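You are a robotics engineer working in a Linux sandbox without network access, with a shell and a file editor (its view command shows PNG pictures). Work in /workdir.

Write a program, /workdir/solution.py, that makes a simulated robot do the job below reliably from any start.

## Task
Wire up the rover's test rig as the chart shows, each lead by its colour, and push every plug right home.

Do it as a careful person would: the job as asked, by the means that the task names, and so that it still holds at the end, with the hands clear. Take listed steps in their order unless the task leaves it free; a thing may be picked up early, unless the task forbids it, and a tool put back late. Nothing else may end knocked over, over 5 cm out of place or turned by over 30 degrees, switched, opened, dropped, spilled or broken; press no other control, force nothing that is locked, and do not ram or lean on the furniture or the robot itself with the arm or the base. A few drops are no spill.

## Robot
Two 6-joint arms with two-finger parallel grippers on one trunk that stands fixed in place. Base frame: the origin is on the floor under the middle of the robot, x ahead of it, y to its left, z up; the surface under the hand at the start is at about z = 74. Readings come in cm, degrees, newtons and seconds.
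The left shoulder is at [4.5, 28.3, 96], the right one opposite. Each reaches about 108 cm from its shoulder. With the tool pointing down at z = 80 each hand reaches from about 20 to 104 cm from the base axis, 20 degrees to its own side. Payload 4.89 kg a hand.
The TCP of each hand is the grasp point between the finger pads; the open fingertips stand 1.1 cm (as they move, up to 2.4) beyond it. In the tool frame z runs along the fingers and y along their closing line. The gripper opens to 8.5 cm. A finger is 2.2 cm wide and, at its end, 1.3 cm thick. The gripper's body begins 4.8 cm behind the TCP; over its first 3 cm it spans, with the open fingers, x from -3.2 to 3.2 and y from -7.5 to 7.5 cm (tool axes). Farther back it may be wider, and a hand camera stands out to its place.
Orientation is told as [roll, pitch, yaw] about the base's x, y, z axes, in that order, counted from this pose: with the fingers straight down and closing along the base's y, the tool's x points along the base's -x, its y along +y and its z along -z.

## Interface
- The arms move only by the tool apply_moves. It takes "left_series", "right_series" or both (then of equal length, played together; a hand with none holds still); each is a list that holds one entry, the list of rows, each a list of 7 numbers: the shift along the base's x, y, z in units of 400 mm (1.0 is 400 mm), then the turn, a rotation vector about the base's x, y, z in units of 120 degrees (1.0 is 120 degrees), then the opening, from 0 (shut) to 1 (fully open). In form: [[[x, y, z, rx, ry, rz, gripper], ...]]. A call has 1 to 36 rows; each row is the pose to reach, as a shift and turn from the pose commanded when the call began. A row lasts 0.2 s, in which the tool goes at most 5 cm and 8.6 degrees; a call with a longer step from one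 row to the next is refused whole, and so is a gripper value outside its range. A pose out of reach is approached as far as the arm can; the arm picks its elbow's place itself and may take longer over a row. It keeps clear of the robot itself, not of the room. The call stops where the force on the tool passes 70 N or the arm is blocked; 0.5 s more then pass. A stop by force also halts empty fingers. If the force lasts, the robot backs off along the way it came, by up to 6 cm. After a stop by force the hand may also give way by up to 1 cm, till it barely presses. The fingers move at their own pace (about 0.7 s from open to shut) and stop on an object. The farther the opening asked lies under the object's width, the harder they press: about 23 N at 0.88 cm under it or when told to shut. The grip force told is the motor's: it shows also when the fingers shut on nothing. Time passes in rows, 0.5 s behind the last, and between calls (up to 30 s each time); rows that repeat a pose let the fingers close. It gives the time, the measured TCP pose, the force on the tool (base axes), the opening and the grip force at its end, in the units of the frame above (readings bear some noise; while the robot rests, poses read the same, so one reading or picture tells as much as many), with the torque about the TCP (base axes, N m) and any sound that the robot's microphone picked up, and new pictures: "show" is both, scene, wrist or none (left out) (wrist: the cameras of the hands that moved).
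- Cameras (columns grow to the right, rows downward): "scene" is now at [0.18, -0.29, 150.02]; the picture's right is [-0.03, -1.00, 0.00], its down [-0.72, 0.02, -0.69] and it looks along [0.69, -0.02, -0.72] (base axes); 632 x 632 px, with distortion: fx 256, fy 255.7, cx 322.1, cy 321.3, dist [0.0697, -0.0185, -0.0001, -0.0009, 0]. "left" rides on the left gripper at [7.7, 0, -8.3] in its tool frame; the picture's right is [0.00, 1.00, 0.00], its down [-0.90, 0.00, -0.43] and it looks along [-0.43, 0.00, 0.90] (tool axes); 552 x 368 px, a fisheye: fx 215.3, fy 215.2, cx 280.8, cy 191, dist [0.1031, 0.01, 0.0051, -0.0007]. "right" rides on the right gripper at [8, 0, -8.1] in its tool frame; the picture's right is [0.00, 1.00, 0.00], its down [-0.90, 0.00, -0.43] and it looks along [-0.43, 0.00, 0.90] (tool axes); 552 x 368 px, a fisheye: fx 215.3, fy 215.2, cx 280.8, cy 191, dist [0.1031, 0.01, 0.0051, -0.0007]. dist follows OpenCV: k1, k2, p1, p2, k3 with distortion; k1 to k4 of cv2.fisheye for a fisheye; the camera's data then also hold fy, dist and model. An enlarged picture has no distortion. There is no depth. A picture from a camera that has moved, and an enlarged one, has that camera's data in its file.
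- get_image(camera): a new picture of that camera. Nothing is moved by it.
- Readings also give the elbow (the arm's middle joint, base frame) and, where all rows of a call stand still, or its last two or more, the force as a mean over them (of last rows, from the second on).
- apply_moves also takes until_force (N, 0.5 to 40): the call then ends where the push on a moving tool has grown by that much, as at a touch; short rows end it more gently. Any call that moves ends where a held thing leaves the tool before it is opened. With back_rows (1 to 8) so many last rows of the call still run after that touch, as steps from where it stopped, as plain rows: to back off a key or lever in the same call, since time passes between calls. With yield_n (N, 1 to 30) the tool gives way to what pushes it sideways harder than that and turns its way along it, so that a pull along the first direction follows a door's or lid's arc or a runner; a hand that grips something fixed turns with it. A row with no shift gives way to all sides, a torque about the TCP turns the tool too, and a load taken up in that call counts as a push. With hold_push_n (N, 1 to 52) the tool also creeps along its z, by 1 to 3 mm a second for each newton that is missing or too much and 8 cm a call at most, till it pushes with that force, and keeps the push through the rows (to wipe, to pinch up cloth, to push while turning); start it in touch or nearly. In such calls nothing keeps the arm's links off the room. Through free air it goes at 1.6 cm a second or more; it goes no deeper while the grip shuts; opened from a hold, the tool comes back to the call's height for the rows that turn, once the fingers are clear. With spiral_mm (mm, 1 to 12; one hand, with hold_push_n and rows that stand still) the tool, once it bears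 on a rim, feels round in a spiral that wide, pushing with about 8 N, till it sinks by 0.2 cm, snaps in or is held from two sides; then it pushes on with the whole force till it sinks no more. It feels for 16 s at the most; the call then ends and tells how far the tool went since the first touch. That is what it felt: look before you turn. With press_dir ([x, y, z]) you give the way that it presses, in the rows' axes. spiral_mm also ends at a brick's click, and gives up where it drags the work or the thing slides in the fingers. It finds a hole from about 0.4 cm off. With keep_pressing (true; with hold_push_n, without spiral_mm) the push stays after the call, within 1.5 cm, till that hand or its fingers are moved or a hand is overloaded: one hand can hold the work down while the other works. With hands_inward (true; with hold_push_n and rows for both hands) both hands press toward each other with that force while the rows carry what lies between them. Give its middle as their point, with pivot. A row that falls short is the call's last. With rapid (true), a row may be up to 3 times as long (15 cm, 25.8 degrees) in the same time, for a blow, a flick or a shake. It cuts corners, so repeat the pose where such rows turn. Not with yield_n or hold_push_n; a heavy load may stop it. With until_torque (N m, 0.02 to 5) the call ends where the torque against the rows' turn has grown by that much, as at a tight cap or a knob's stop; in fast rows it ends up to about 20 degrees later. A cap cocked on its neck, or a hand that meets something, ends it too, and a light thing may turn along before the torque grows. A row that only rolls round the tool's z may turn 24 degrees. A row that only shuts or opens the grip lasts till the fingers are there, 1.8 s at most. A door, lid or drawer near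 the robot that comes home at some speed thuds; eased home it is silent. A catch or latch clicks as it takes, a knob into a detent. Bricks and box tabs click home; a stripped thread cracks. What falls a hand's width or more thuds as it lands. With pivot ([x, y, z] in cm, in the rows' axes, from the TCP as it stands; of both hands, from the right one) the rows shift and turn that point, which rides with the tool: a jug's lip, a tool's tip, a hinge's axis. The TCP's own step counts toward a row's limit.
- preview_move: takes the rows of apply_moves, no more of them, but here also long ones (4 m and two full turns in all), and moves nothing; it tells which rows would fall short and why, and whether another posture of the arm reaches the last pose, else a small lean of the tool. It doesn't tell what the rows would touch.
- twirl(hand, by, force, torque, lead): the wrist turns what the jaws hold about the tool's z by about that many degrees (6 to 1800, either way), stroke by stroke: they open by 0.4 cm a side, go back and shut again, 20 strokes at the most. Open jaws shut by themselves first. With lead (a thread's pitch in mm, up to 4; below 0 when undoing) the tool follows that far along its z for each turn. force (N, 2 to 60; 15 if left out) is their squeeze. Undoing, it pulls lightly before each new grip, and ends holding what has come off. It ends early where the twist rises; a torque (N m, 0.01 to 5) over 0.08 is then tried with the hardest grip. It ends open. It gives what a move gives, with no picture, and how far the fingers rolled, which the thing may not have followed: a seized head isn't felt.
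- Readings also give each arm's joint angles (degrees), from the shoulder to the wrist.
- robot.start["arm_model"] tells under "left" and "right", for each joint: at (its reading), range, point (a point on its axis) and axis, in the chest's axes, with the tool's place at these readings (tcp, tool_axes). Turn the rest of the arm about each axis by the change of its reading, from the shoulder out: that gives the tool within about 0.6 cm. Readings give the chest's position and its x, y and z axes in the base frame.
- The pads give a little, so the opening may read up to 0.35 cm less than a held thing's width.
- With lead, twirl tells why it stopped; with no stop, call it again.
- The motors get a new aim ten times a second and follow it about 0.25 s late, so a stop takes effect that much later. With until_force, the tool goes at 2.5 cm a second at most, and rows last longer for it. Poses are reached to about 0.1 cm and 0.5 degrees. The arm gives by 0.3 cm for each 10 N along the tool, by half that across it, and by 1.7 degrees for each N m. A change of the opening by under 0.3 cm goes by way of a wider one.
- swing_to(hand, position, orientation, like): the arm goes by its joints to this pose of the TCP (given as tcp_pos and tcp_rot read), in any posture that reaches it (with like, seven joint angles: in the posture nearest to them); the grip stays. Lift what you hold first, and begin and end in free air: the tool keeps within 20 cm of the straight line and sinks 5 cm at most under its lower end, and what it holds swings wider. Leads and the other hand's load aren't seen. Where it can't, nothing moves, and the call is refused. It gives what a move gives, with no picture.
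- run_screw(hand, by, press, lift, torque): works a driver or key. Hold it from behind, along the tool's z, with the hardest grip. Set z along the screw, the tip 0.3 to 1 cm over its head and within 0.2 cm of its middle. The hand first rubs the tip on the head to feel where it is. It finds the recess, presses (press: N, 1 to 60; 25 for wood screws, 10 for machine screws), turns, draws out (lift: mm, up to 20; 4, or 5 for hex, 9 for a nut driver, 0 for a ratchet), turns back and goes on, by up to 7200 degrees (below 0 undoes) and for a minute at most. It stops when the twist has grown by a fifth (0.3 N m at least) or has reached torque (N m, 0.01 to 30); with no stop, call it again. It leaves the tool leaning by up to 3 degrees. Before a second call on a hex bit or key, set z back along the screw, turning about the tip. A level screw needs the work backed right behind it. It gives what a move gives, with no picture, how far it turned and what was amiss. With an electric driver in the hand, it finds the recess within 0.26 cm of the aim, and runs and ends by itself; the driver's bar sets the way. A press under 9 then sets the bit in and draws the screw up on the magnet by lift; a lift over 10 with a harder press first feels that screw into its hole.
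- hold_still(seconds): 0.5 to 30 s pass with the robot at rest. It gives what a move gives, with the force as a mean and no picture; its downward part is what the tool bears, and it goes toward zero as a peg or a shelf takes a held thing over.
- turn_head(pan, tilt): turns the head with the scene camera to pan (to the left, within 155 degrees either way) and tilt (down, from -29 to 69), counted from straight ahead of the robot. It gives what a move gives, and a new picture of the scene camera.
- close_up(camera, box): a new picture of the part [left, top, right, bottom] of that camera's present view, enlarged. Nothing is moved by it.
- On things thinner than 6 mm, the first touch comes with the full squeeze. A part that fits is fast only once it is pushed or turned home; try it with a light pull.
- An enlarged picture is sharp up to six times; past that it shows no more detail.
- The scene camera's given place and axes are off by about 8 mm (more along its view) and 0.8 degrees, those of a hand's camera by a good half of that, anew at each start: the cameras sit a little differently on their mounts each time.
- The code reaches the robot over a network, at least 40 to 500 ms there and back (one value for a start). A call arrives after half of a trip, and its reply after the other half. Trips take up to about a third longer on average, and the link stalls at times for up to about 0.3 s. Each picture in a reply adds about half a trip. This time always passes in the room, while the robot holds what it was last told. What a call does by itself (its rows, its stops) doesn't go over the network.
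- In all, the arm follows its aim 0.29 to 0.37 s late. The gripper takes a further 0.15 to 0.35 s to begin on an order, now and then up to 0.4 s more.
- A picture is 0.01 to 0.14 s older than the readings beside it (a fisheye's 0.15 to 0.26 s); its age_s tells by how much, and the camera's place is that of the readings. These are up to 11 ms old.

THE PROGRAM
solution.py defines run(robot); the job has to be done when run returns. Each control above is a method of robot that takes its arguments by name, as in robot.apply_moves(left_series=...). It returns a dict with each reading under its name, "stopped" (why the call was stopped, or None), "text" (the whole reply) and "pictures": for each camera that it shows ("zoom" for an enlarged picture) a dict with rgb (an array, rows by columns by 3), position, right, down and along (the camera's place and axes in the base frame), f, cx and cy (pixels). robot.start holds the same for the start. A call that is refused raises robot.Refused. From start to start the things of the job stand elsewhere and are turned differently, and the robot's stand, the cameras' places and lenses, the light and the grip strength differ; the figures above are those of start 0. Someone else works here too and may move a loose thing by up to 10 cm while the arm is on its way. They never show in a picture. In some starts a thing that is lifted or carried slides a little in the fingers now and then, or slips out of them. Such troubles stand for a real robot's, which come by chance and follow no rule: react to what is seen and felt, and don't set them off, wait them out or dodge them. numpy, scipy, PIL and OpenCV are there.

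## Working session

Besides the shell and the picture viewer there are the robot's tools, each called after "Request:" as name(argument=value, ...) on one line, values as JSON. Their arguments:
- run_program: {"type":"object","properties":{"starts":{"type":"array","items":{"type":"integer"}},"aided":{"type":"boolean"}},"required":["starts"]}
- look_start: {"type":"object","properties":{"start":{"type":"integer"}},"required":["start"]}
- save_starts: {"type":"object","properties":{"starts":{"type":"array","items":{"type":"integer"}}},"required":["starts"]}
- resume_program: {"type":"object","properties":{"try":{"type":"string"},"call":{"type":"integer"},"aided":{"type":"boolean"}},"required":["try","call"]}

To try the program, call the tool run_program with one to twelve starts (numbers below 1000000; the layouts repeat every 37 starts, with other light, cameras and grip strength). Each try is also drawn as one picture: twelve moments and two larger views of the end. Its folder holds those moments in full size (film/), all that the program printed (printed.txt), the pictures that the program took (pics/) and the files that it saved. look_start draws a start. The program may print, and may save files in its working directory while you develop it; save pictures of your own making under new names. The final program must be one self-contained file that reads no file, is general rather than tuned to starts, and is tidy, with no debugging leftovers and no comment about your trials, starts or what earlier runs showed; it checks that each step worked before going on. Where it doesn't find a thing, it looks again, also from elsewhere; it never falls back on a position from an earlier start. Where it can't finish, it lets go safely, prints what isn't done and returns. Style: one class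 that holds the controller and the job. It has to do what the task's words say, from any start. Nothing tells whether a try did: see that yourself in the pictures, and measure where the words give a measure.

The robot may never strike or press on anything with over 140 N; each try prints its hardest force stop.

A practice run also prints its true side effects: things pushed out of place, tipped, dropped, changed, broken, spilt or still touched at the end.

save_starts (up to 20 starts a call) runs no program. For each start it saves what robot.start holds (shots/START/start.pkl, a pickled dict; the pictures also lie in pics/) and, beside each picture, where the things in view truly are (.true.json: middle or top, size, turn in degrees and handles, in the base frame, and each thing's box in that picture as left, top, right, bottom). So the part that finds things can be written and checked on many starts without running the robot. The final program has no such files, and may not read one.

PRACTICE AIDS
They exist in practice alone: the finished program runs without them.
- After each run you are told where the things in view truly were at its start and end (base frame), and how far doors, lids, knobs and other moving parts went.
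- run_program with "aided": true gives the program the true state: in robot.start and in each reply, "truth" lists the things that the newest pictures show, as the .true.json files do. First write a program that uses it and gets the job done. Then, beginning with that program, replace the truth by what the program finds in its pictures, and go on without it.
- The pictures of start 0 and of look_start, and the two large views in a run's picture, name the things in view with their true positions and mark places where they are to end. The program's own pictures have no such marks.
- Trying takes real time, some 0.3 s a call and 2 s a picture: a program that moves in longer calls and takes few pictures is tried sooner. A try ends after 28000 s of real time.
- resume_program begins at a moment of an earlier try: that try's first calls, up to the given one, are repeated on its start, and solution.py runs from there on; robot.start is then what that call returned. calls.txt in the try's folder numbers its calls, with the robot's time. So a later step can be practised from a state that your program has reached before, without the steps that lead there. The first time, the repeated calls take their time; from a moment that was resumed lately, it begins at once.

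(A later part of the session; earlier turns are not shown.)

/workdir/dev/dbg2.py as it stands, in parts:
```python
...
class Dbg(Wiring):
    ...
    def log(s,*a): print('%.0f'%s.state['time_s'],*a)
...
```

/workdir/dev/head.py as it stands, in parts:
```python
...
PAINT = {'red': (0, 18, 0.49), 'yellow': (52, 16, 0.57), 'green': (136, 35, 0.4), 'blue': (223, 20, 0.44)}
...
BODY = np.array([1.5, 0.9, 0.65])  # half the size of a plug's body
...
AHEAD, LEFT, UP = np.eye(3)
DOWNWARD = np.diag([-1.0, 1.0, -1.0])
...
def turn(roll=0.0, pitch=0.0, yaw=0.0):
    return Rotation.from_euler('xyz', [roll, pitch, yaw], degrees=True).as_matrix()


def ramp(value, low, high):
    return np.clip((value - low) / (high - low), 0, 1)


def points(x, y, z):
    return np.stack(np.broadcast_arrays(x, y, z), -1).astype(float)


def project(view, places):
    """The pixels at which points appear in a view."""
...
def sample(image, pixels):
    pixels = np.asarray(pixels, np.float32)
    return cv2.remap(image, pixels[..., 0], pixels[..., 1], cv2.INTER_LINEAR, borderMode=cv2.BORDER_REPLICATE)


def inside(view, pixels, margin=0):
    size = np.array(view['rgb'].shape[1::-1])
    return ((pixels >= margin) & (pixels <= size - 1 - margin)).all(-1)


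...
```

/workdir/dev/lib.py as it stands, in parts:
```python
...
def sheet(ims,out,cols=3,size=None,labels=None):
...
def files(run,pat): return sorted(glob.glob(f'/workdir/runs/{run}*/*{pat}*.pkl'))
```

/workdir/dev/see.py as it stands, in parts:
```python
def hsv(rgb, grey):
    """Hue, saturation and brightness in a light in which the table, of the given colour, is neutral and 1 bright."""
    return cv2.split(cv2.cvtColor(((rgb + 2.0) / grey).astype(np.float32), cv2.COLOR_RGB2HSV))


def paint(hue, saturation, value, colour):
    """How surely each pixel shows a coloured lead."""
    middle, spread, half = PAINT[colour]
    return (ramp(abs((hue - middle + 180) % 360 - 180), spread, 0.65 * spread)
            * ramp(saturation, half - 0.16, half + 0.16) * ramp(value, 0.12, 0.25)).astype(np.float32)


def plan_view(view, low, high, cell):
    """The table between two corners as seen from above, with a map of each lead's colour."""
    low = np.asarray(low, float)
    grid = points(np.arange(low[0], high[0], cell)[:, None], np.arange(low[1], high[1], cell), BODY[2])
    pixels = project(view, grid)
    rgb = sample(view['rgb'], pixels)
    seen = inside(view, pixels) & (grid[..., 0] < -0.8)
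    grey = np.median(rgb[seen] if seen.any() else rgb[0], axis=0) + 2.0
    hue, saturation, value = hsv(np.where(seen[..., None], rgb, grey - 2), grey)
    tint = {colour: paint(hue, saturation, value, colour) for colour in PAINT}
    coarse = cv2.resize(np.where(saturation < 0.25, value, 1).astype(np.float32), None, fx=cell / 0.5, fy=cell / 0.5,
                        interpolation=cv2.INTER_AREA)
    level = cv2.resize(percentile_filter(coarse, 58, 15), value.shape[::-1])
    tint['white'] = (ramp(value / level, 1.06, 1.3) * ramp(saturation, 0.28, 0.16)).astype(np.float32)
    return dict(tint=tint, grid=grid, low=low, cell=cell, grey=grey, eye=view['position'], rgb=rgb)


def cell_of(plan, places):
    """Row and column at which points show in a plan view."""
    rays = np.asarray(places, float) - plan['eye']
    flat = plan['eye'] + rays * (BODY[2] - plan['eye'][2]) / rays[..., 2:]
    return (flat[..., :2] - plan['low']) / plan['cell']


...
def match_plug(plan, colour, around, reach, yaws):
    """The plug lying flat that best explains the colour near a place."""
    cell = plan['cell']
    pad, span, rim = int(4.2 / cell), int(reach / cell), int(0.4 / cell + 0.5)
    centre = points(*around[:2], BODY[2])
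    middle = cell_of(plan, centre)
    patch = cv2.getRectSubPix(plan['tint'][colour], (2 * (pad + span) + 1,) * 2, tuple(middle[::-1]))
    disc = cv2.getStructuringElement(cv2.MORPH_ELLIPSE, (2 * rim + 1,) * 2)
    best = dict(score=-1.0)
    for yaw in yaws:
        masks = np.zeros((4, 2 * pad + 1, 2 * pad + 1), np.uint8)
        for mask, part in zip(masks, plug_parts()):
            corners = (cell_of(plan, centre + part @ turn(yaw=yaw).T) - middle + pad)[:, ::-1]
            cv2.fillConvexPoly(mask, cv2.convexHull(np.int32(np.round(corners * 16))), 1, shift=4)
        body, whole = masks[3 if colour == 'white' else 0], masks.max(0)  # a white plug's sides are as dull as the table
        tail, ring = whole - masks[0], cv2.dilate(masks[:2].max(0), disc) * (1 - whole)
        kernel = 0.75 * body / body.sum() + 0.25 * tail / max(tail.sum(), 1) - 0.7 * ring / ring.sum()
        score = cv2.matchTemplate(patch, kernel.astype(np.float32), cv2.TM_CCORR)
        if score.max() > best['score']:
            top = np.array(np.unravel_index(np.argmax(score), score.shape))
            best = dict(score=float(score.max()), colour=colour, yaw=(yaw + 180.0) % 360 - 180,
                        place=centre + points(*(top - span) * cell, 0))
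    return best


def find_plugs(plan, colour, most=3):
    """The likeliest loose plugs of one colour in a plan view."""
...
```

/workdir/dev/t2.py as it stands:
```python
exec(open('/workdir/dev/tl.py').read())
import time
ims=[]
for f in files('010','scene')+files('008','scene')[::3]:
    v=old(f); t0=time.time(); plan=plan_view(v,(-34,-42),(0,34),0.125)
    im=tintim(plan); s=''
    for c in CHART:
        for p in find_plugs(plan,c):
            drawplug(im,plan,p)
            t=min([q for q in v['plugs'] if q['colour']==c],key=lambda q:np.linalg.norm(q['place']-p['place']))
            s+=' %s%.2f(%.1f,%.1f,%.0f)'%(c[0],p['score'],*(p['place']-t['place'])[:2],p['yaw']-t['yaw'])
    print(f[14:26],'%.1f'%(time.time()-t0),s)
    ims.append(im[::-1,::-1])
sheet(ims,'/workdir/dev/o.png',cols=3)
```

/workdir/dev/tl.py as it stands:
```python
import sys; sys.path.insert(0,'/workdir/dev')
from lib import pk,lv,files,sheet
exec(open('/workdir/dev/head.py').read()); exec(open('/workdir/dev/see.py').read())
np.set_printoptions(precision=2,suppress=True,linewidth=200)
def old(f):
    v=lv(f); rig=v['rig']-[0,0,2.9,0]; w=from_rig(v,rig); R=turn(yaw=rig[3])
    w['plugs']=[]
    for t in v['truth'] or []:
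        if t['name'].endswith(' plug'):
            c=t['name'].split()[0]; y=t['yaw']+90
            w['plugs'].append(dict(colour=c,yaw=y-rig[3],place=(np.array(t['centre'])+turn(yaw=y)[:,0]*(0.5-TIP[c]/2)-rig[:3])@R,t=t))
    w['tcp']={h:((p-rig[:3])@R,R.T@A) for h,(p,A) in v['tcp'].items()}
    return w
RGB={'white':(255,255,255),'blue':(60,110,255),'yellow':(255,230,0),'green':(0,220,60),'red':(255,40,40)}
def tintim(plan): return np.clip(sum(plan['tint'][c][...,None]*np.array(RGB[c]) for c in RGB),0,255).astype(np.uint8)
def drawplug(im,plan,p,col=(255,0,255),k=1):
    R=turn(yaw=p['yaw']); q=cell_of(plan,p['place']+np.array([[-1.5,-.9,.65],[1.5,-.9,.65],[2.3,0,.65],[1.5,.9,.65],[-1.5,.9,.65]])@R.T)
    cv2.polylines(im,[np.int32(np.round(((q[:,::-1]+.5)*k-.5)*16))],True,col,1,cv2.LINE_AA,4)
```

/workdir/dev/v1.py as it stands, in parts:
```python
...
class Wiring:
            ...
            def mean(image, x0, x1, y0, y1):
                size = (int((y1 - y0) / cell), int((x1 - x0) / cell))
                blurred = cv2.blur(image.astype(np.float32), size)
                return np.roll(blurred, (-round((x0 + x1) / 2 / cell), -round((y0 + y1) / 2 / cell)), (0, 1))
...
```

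View /workdir/dev/o2.png

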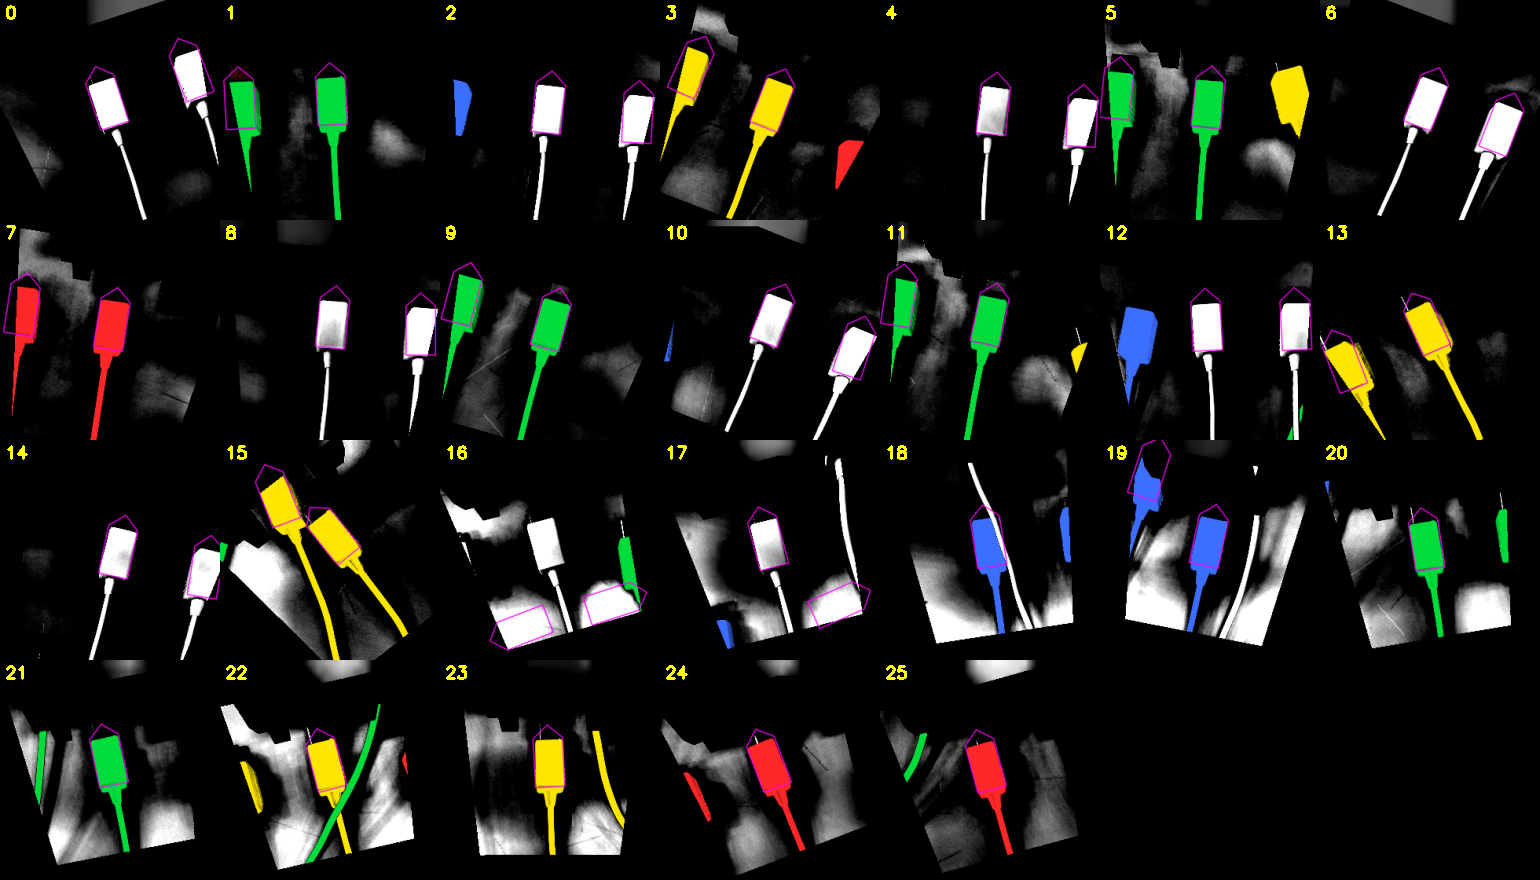

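```bash
cd /workdir; python3 - <<'E'
s=open('dev/see.py').read()
a=s.index("def plan_view"); b=s.index("def cell_of")
s=s[:a]+'''def disc(radius):
    return cv2.getStructuringElement(cv2.MORPH_ELLIPSE, (2 * int(radius + 0.5) + 1,) * 2)


def plan_view(view, low, high, cell):
    """The table between two corners as seen from above, with a map of each lead's colour."""
    low = np.asarray(low, float)
    grid = points(np.arange(low[0], high[0], cell)[:, None], np.arange(low[1], high[1], cell), BODY[2])
    pixels = project(view, np.minimum(grid, [-0.8, np.inf, np.inf]))
    rgb = sample(view['rgb'], pixels)
    seen = inside(view, pixels) & (grid[..., 0] < -0.8)
    grey = np.median(rgb[seen] if seen.any() else rgb[0], axis=0) + 2.0
    hue, saturation, value = hsv(rgb, grey)
    tint = {colour: paint(hue, saturation, value, colour) * seen for colour in PAINT}
    table = cv2.resize(np.where((saturation < 0.25) & (value > 0.5), value, 1).astype(np.float32), None,
                       fx=cell / 0.25, fy=cell / 0.25, interpolation=cv2.INTER_AREA)
    level = np.maximum(percentile_filter(table, 55, 25), cv2.morphologyEx(table, cv2.MORPH_OPEN, disc(6)))
    bright = value / cv2.resize(level, value.shape[::-1])
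    tint['white'] = (ramp(bright, 1.05, 1.25) * ramp(saturation, 0.28, 0.16) * seen).astype(np.float32)
    return dict(tint=tint, grid=grid, low=low, cell=cell, grey=grey, eye=view['position'], rgb=rgb)


'''+s[b:]
s=s.replace('''    pad, span, rim = int(4.2 / cell), int(reach / cell), int(0.4 / cell + 0.5)
''','''    pad, span = int(4.2 / cell), int(reach / cell)
''').replace('''    disc = cv2.getStructuringElement(cv2.MORPH_ELLIPSE, (2 * rim + 1,) * 2)
''','').replace("masks[:2].max(0), disc)","masks[:2].max(0), disc(0.4 / cell))")
s+='''
def plug_edges():
    """Points on a plug's outline as seen from behind and above: core point, direction, outward side and radius."""
    r = 0.13
    x, y, z = BODY - r
    edges = [[x, v, z, *LEFT, 1, 0, 1, r] for v in np.linspace(-0.7, 0.7, 12)]
    for side in (-1, 1):
        edges += [[u, side * y, z, *AHEAD, 0, side, 0, r] for u in np.linspace(-1.3, 1.3, 7)]
        edges += [[-x, side * y, w, *UP, 0, side, 0, r] for w in np.linspace(-0.45, 0.45, 4)]
        edges += [[-x, side * v, -z, *LEFT, -1, 0, -1, r] for v in np.linspace(0.5, 0.75, 5)]
        edges += [[-1.5 - u, 0, 0, *AHEAD, 0, side, 0, 0.42 - 0.12 * u] for u in np.linspace(0.45, 0.95, 5)]
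        edges += [[-2.5, side * v, -np.sqrt(0.09 - v * v), *LEFT, -1, 0, -1, 0] for v in (0.23, 0.25)]
    return np.array(edges, float)


def edge_image(view, colour, grey):
    hue, saturation, value = hsv(cv2.GaussianBlur(view['rgb'].astype(np.float32), (0, 0), 1.2), grey)
    return (np.log(value) - saturation) / 0.25 if colour == 'white' else paint(hue, saturation, value, colour)


def outline_fit(view, image, colour, places, axes):
    """For many poses of a plug, how much of its outline lies on edges of the picture."""
    edges = plug_edges()
    core = places[:, None] + np.einsum('nij,kj->nki', axes, edges[:, :3])
    along, outward = (np.einsum('nij,kj->nki', axes, edges[:, k:k + 3]) for k in (3, 6))
    normal = np.cross(along, core - view['position'])
    normal *= (np.sign((normal * outward).sum(-1)) / np.linalg.norm(normal, axis=-1))[..., None]
    within, without = (sample(image, project(view, core + normal * (edges[:, 9:] + d))) for d in (-0.04, 0.04))
    step = abs(within - without) if colour == 'white' else within - without
    return np.tanh(1.5 * step).mean(1)


def fit_plug(view, colour, grey, place, axes, spread):
    """Refine a plug's pose on a picture. spread tells how far it may be off: along its own axes, then about them."""
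    image = edge_image(view, colour, grey)
    random = np.random.default_rng(0)
    spread = np.array(spread, float)
    pool = np.vstack([np.zeros(6), random.normal(size=(6000, 6)) * random.uniform(0.15, 1, (6000, 1))])
    for scale in (0.3, 0.2, 0.12, 0.07, 0.04, 0.02, 0):
        change = pool * spread
        places = place + change[:, :3] @ axes.T
        turned = axes @ Rotation.from_rotvec(change[:, 3:], degrees=True).as_matrix()
        fit = outline_fit(view, image, colour, places, turned)
        order = np.argsort(0.03 * np.log1p(4 * (pool**2 * (spread > 0)).sum(1)) - fit)
        best = pool[order[:max(1, int(150 * scale))]]
        pool = np.vstack([best, best[random.integers(len(best), size=1500)] + scale * random.normal(size=(1500, 6))])
    return dict(place=places[order[0]], axes=turned[order[0]], change=change[order[0]], fit=float(fit[order[0]]))

'''
open('dev/see.py','w').write(s)
E
cat >> dev/tl.py <<'E'
def drawfit(v,p,col=(255,0,255),gain=1.5):
    im=np.clip(v['rgb']*gain,0,255).astype(np.uint8); e=plug_edges(); A=p['axes']
    core=p['place']+e[:,:3]@A.T; n=np.cross(e[:,3:6]@A.T,core-v['position']); n*=(np.sign((n*(e[:,6:9]@A.T)).sum(-1))/np.linalg.norm(n,axis=-1))[:,None]
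    for q in project(v,core+n*e[:,9:]): cv2.circle(im,tuple(np.int32(q*16)),24,col,-1,cv2.LINE_AA,4)
    return im
E
cat > dev/t4.py <<'E'
exec(open('/workdir/dev/tl.py').read())
import time
ims=[]
for f in files('010','near'):
    v=old(f); t0=time.time(); c=f.split('_')[-1][:-4]; hand=v['camera']
    h=v['tcp'][hand][0]
    plan=plan_view(v,h[:2]-7,h[:2]+7,0.05)
    p=min(find_plugs(plan,c,2),key=lambda p:np.linalg.norm(p['place']-h))
    t=min([q for q in v['plugs'] if q['colour']==c],key=lambda q:np.linalg.norm(q['place']-p['place']))
    q=fit_plug(v,c,plan['grey'],p['place'],turn(yaw=p['yaw']),[.25,.25,0,0,0,5])
    s='%s %.2f | %.2f %s %.1f'%(c[0],p['score'],q['fit'],(q['place']-t['place'])[:2],p['yaw']+q['change'][5]-t['yaw'])
    n=int(os.path.basename(f)[:3]) if 0 else int(f.split('/')[-1][:3])
    for k,tag in ((1,'grip'),(2,'held')):
        w=old(f[:f.rindex('/')]+'/%03d_%s_%s.pkl'%(n+k,tag,c)); P,A=w['tcp'][hand]
        if k==1: off=A.T@(q['place']-P); off[1]=0; rel=DOWNWARD
        r=fit_plug(w,c,plan['grey'],P+A@off,A@rel,[.35,.1,.25,0,6,0])
        s+=' || %.2f %s'%(r['fit'],r['change'][[0,1,2,4]])
        if k==2:
            tt=[u for u in w['plugs'] if u['colour']==c and u['place'][2]>2]
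            if tt: s+=' err%s'%(r['place']-tt[0]['place'])
        if c=='white' or n>100: ims.append(drawfit(w,r)[::-1,::-1][190:540,130:420])
    print(f[18:26],'%.1f'%(time.time()-t0),s)
sheet(ims,'/workdir/dev/o2.png',cols=6)
E
python3 dev/t4.py;  python3 dev/t2.py | grep -o "w0[^ ]*" | tr '\n' ' '
```

```text
start10/ 2.9 w 0.82 | 0.98 [ 0.02 -0.03] 0.6 || 0.97 [ 0.04 -0.09 -0.06 -0.87] || 0.88 [ 0.09 -0.09 -0.04  2.01] err[ 0.14 -0.12 -0.05]
start10/ 2.7 g 0.91 | 0.70 [ 0.14 -0.03] -0.3 || 0.80 [ 0.03 -0.03 -0.04  0.92] || 0.83 [ 0.06 -0.04 -0.08  2.42] err[ 0.2   0.   -0.13]
start11/ 2.7 w 0.84 | 0.99 [-0.02  0.12] 0.3 || 0.96 [-0.02  0.07  0.04  0.32] || 0.89 [ 0.06  0.08 -0.01  1.58] err[ 0.1   0.09 -0.12]
start11/ 2.6 y 0.91 | 0.73 [0.07 0.04] 0.4 || 0.81 [ 0.05  0.06 -0.    1.05] || 0.81 [ 0.14  0.06 -0.01  0.5 ] err[ 0.15  0.11 -0.09]
start13/ 2.5 w 0.80 | 0.98 [ 0.1  -0.06] -0.1 || 0.97 [ 0.04  0.   -0.    0.04] || 0.86 [ 0.05 -0.01 -0.04  0.61] err[ 0.24 -0.03 -0.05]
start13/ 3.1 g 0.91 | 0.66 [ 0.05 -0.09] -0.6 || 0.85 [ 0.05 -0.04 -0.13  1.6 ] || 0.86 [ 0.1  -0.04 -0.13  2.03] err[ 0.15 -0.04 -0.17]
start15/ 3.2 w 0.85 | 0.98 [-0.02  0.08] -0.1 || 0.92 [ 0.08  0.02 -0.    0.09] || 0.89 [0.09 0.06 0.06 1.06] err[-0.02  0.07 -0.09]
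start15/ 3.4 r 0.93 | 0.78 [0.06 0.02] 0.5 || 0.80 [ 0.13  0.01 -0.16 -1.24] || 0.80 [ 0.15 -0.01 -0.24 -2.04] err[ 0.21 -0.04 -0.32]
start16/ 3.4 w 0.81 | 0.98 [0.08 0.05] -0.9 || 0.93 [-0.    0.03 -0.   -0.3 ] || 0.92 [ 0.03  0.02  0.01 -0.26] err[ 0.15  0.04 -0.05]
start16/ 2.7 g 0.90 | 0.63 [ 0.09 -0.05] 0.6 || 0.82 [ 0.11 -0.01 -0.05  1.93] || 0.83 [ 0.13  0.   -0.09  2.47] err[ 0.21 -0.03 -0.1 ]
start3/0 2.5 w 0.83 | 0.99 [-0.02  0.03] 0.2 || 0.97 [ 0.05  0.05 -0.02  0.24] || 0.87 [-0.    0.05  0.01  0.28] err[-0.05  0.07 -0.03]
start3/0 2.8 g 0.91 | 0.69 [0.14 0.05] -0.2 || 0.84 [ 0.04  0.03 -0.08  0.92] || 0.87 [ 0.12  0.07 -0.14  1.08] err[ 0.27  0.08 -0.21]
start5/0 3.1 w 0.83 | 0.97 [0.03 0.17] -0.1 || 0.97 [-0.05  0.15  0.03  2.51] || 0.85 [-0.03  0.19  0.01  1.2 ] err[ 0.06  0.17 -0.06]
start5/0 4.1 y 0.88 | 0.63 [0.09 0.1 ] 0.3 || 0.72 [ 0.16  0.06 -0.12  0.81] || 0.80 [ 0.16  0.03 -0.14  1.68] err[ 0.2   0.1  -0.13]
start7/0 3.1 w 0.84 | 0.99 [0.08 0.06] 0.2 || 0.95 [-0.05  0.02  0.02  1.1 ] || 0.88 [ 0.04  0.04 -0.06  1.7 ] err[ 0.11  0.06 -0.08]
start7/0 3.7 y 0.90 | 0.74 [0.04 0.05] 0.3 || 0.74 [0.08 0.03 0.02 0.22] || 0.81 [ 0.16  0.04 -0.02  1.26] err[ 0.19  0.08 -0.08]
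w0.86(1.6,-1.7,0) w0.83(1.7,-1.5,0) w0.80(0.8,-0.2,0) w0.78(0.8,-0.2,0) w0.81(0.7,2.1,-2) w0.76(0.8,2.1,-2) w0.81(0.3,-0.2,1) w0.80(0.3,-0.3,0) w0.79(-0.6,-0.5,1) w0.77(-0.7,-0.5,1) w0.77(-1.2,-0.3,-4) w0.75(-1.1,-0.4,0) w0.81(0.4,-1.2,-4) w0.78(0.4,-1.2,0) w0.80(0.3,0.1,-2) w0.78(0.3,0.1,-2) w0.83(0.9,-0.3,-0) w0.81(0.9,-0.2,3) w0.81(0.9,-0.3,1) w0.76(0.9,-0.2,2) w0.75(0.9,-0.2,2) 
```

View /workdir/dev/o2.png

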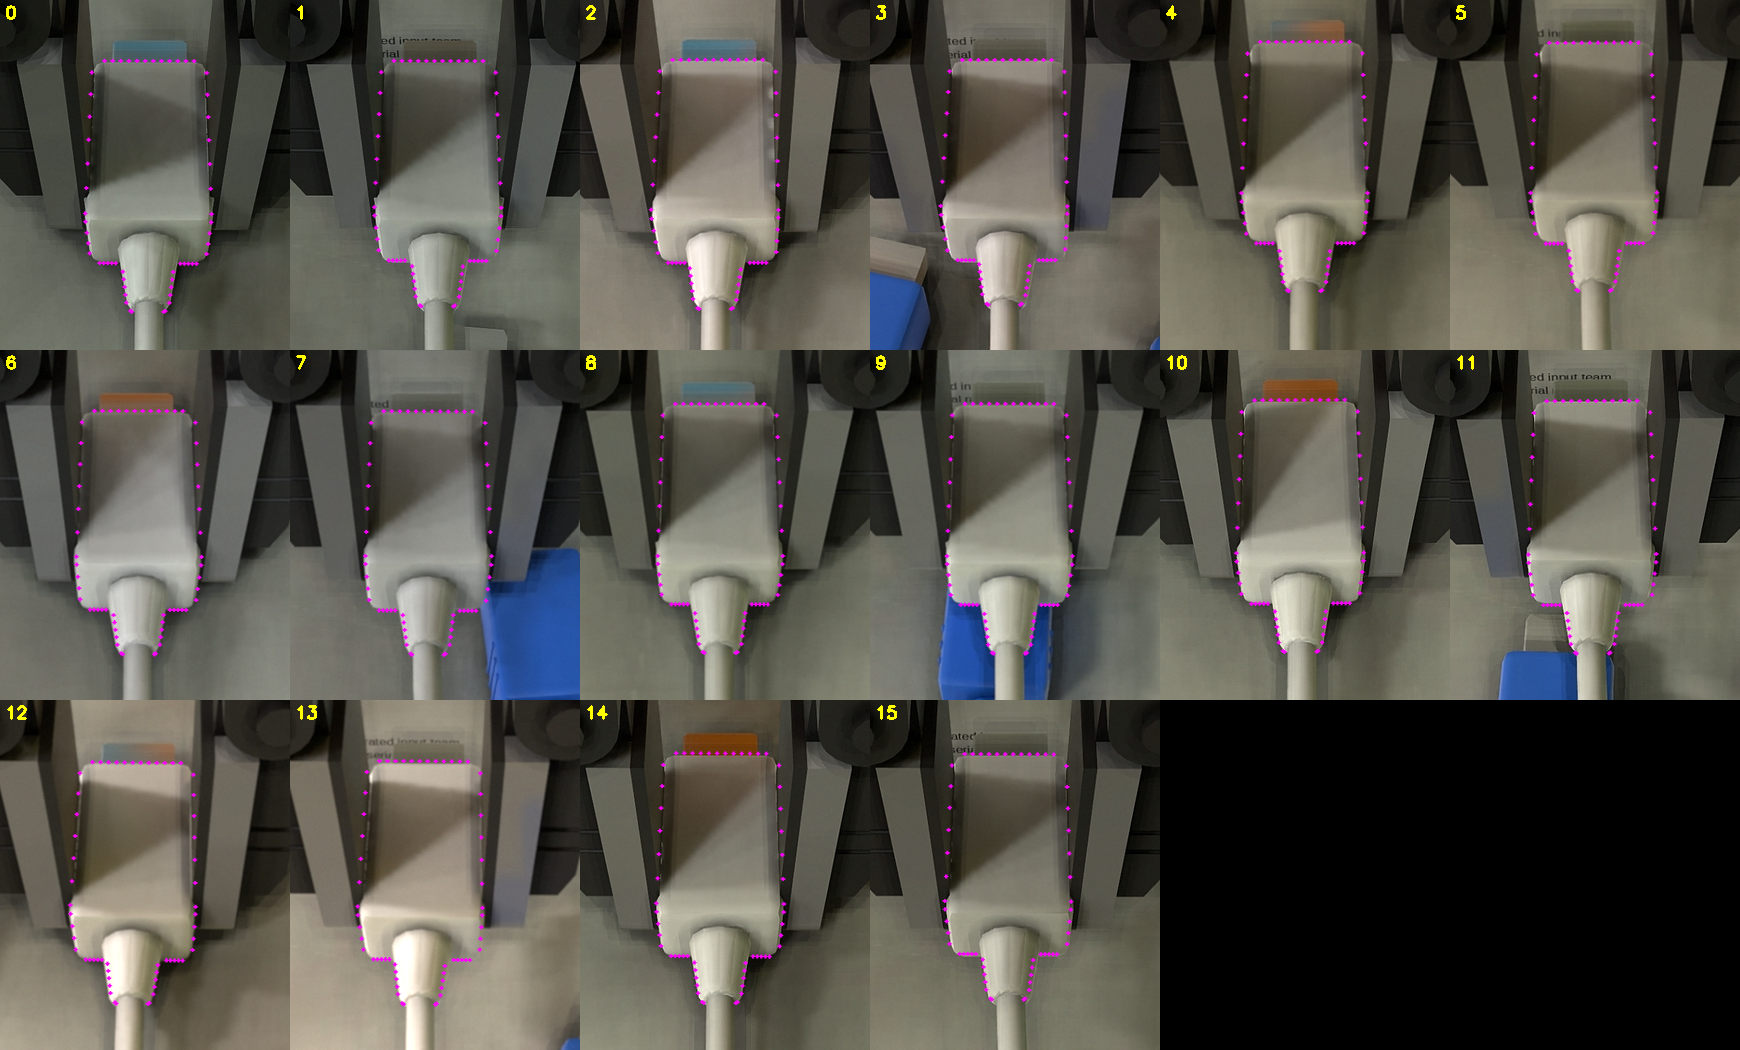

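```bash
cd /workdir; python3 - <<'E'
s=open('dev/see.py').read()
a=s.index("def edge_image"); b=s.index("def outline_fit")
s=s[:a]+'''def edge_image(view, colour, grey):
    """Each pixel's brightness and how surely it has a lead's colour."""
    rgb = cv2.GaussianBlur(view['rgb'].astype(np.float32), (0, 0), 1.0)
    hue, saturation, value = hsv(rgb, grey)
    own = ramp(saturation, 0.45, 0.25) if colour == 'white' else paint(hue, saturation, value, colour)
    return np.dstack([np.log(rgb @ [0.3, 0.55, 0.15] + 4), own]).astype(np.float32)


'''+s[b:]
a=s.index("    within, without ="); b=s.index("def fit_plug")
s=s[:a]+'''    deep, within, without, far = (sample(image, project(view, core + normal * (edges[:, 9:] + d)))
                                  for d in (-0.1, -0.025, 0.025, 0.1))
    step = np.tanh(abs(within - without)[..., 0] / 0.16)
    contrast = step if colour == 'white' else (deep - far)[..., 1]
    return (deep[..., 1] * (0.6 * step + 0.4 * contrast)).mean(1)


'''+s[b:]
open('dev/see.py','w').write(s)
E
sed -i "s/if c=='white' or n>100/if c!='white'/" dev/t4.py; python3 dev/t4.py
```

```text
start10/ 4.8 w 0.82 | 0.95 [ 0.02 -0.04] 0.4 || 0.95 [ 0.1  -0.1  -0.13 -1.15] || 0.81 [ 0.14 -0.1  -0.13  0.53] err[ 0.18 -0.13 -0.14]
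start10/ 4.7 g 0.91 | 0.72 [ 0.14 -0.03] -0.3 || 0.80 [ 0.   -0.03 -0.01  0.26] || 0.78 [ 0.05 -0.04 -0.06  1.07] err[ 0.18  0.   -0.12]
start11/ 4.5 w 0.84 | 0.96 [-0.03  0.1 ] -0.0 || 0.92 [-0.02  0.06  0.04  0.45] || 0.78 [ 0.02  0.06  0.   -0.09] err[ 0.05  0.08 -0.11]
start11/ 4.8 y 0.91 | 0.90 [0.07 0.04] 0.4 || 0.89 [ 0.07  0.07 -0.02  1.12] || 0.91 [0.09 0.06 0.02 0.92] err[ 0.11  0.1  -0.06]
start13/ 4.8 w 0.80 | 0.94 [ 0.09 -0.07] -0.5 || 0.92 [ 0.03 -0.02  0.02  0.8 ] || 0.82 [ 0.07 -0.01 -0.05  0.6 ] err[ 0.25 -0.04 -0.06]
start13/ 4.6 g 0.91 | 0.67 [ 0.05 -0.1 ] -0.7 || 0.84 [-0.01 -0.03 -0.07  0.93] || 0.82 [ 0.05 -0.03 -0.06  1.45] err[ 0.1  -0.03 -0.1 ]
start15/ 4.9 w 0.85 | 0.95 [-0.02  0.07] -0.2 || 0.84 [ 0.11  0.03 -0.04 -0.4 ] || 0.84 [0.1  0.06 0.04 1.26] err[-0.01  0.07 -0.1 ]
start15/ 4.6 r 0.93 | 0.69 [ 0.05 -0.02] 0.4 || 0.77 [ 0.03  0.01 -0.02 -0.25] || 0.75 [ 0.07  0.03 -0.12  0.6 ] err[ 0.13  0.   -0.21]
start16/ 4.3 w 0.81 | 0.95 [0.07 0.05] -0.6 || 0.90 [ 0.02  0.04 -0.03 -0.11] || 0.90 [ 0.04  0.02 -0.   -0.32] err[ 0.16  0.04 -0.05]
start16/ 5.1 g 0.90 | 0.61 [ 0.09 -0.06] 0.2 || 0.83 [ 0.03 -0.02  0.05  1.76] || 0.84 [ 0.11  0.01 -0.07  1.34] err[ 0.19 -0.02 -0.08]
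start3/0 4.6 w 0.83 | 0.96 [-0.03  0.03] 0.2 || 0.94 [ 0.03  0.04 -0.    1.03] || 0.86 [0.01 0.06 0.01 0.13] err[-0.04  0.09 -0.03]
start3/0 5.7 g 0.91 | 0.67 [0.13 0.04] -0.3 || 0.85 [-0.07  0.02  0.08  1.85] || 0.81 [ 0.19  0.06 -0.22 -0.78] err[ 0.32  0.07 -0.29]
start5/0 6.3 w 0.83 | 0.94 [0.02 0.17] 0.0 || 0.94 [-0.01  0.16 -0.03  1.77] || 0.79 [-0.01  0.18 -0.01  2.25] err[ 0.06  0.16 -0.07]
start5/0 5.1 y 0.88 | 0.88 [0.1  0.08] -0.1 || 0.92 [0.06 0.03 0.03 1.2 ] || 0.90 [ 0.07  0.02 -0.02  1.65] err[ 0.11  0.09 -0.  ]
start7/0 6.2 w 0.84 | 0.96 [0.07 0.05] -0.1 || 0.93 [-0.02  0.03 -0.03  0.94] || 0.85 [-0.03  0.02  0.    1.84] err[ 0.03  0.04 -0.02]
start7/0 5.3 y 0.90 | 0.92 [0.02 0.06] 0.5 || 0.86 [ 0.08  0.02  0.04 -0.36] || 0.77 [ 0.16  0.04 -0.02 -0.04] err[ 0.17  0.08 -0.08]
```

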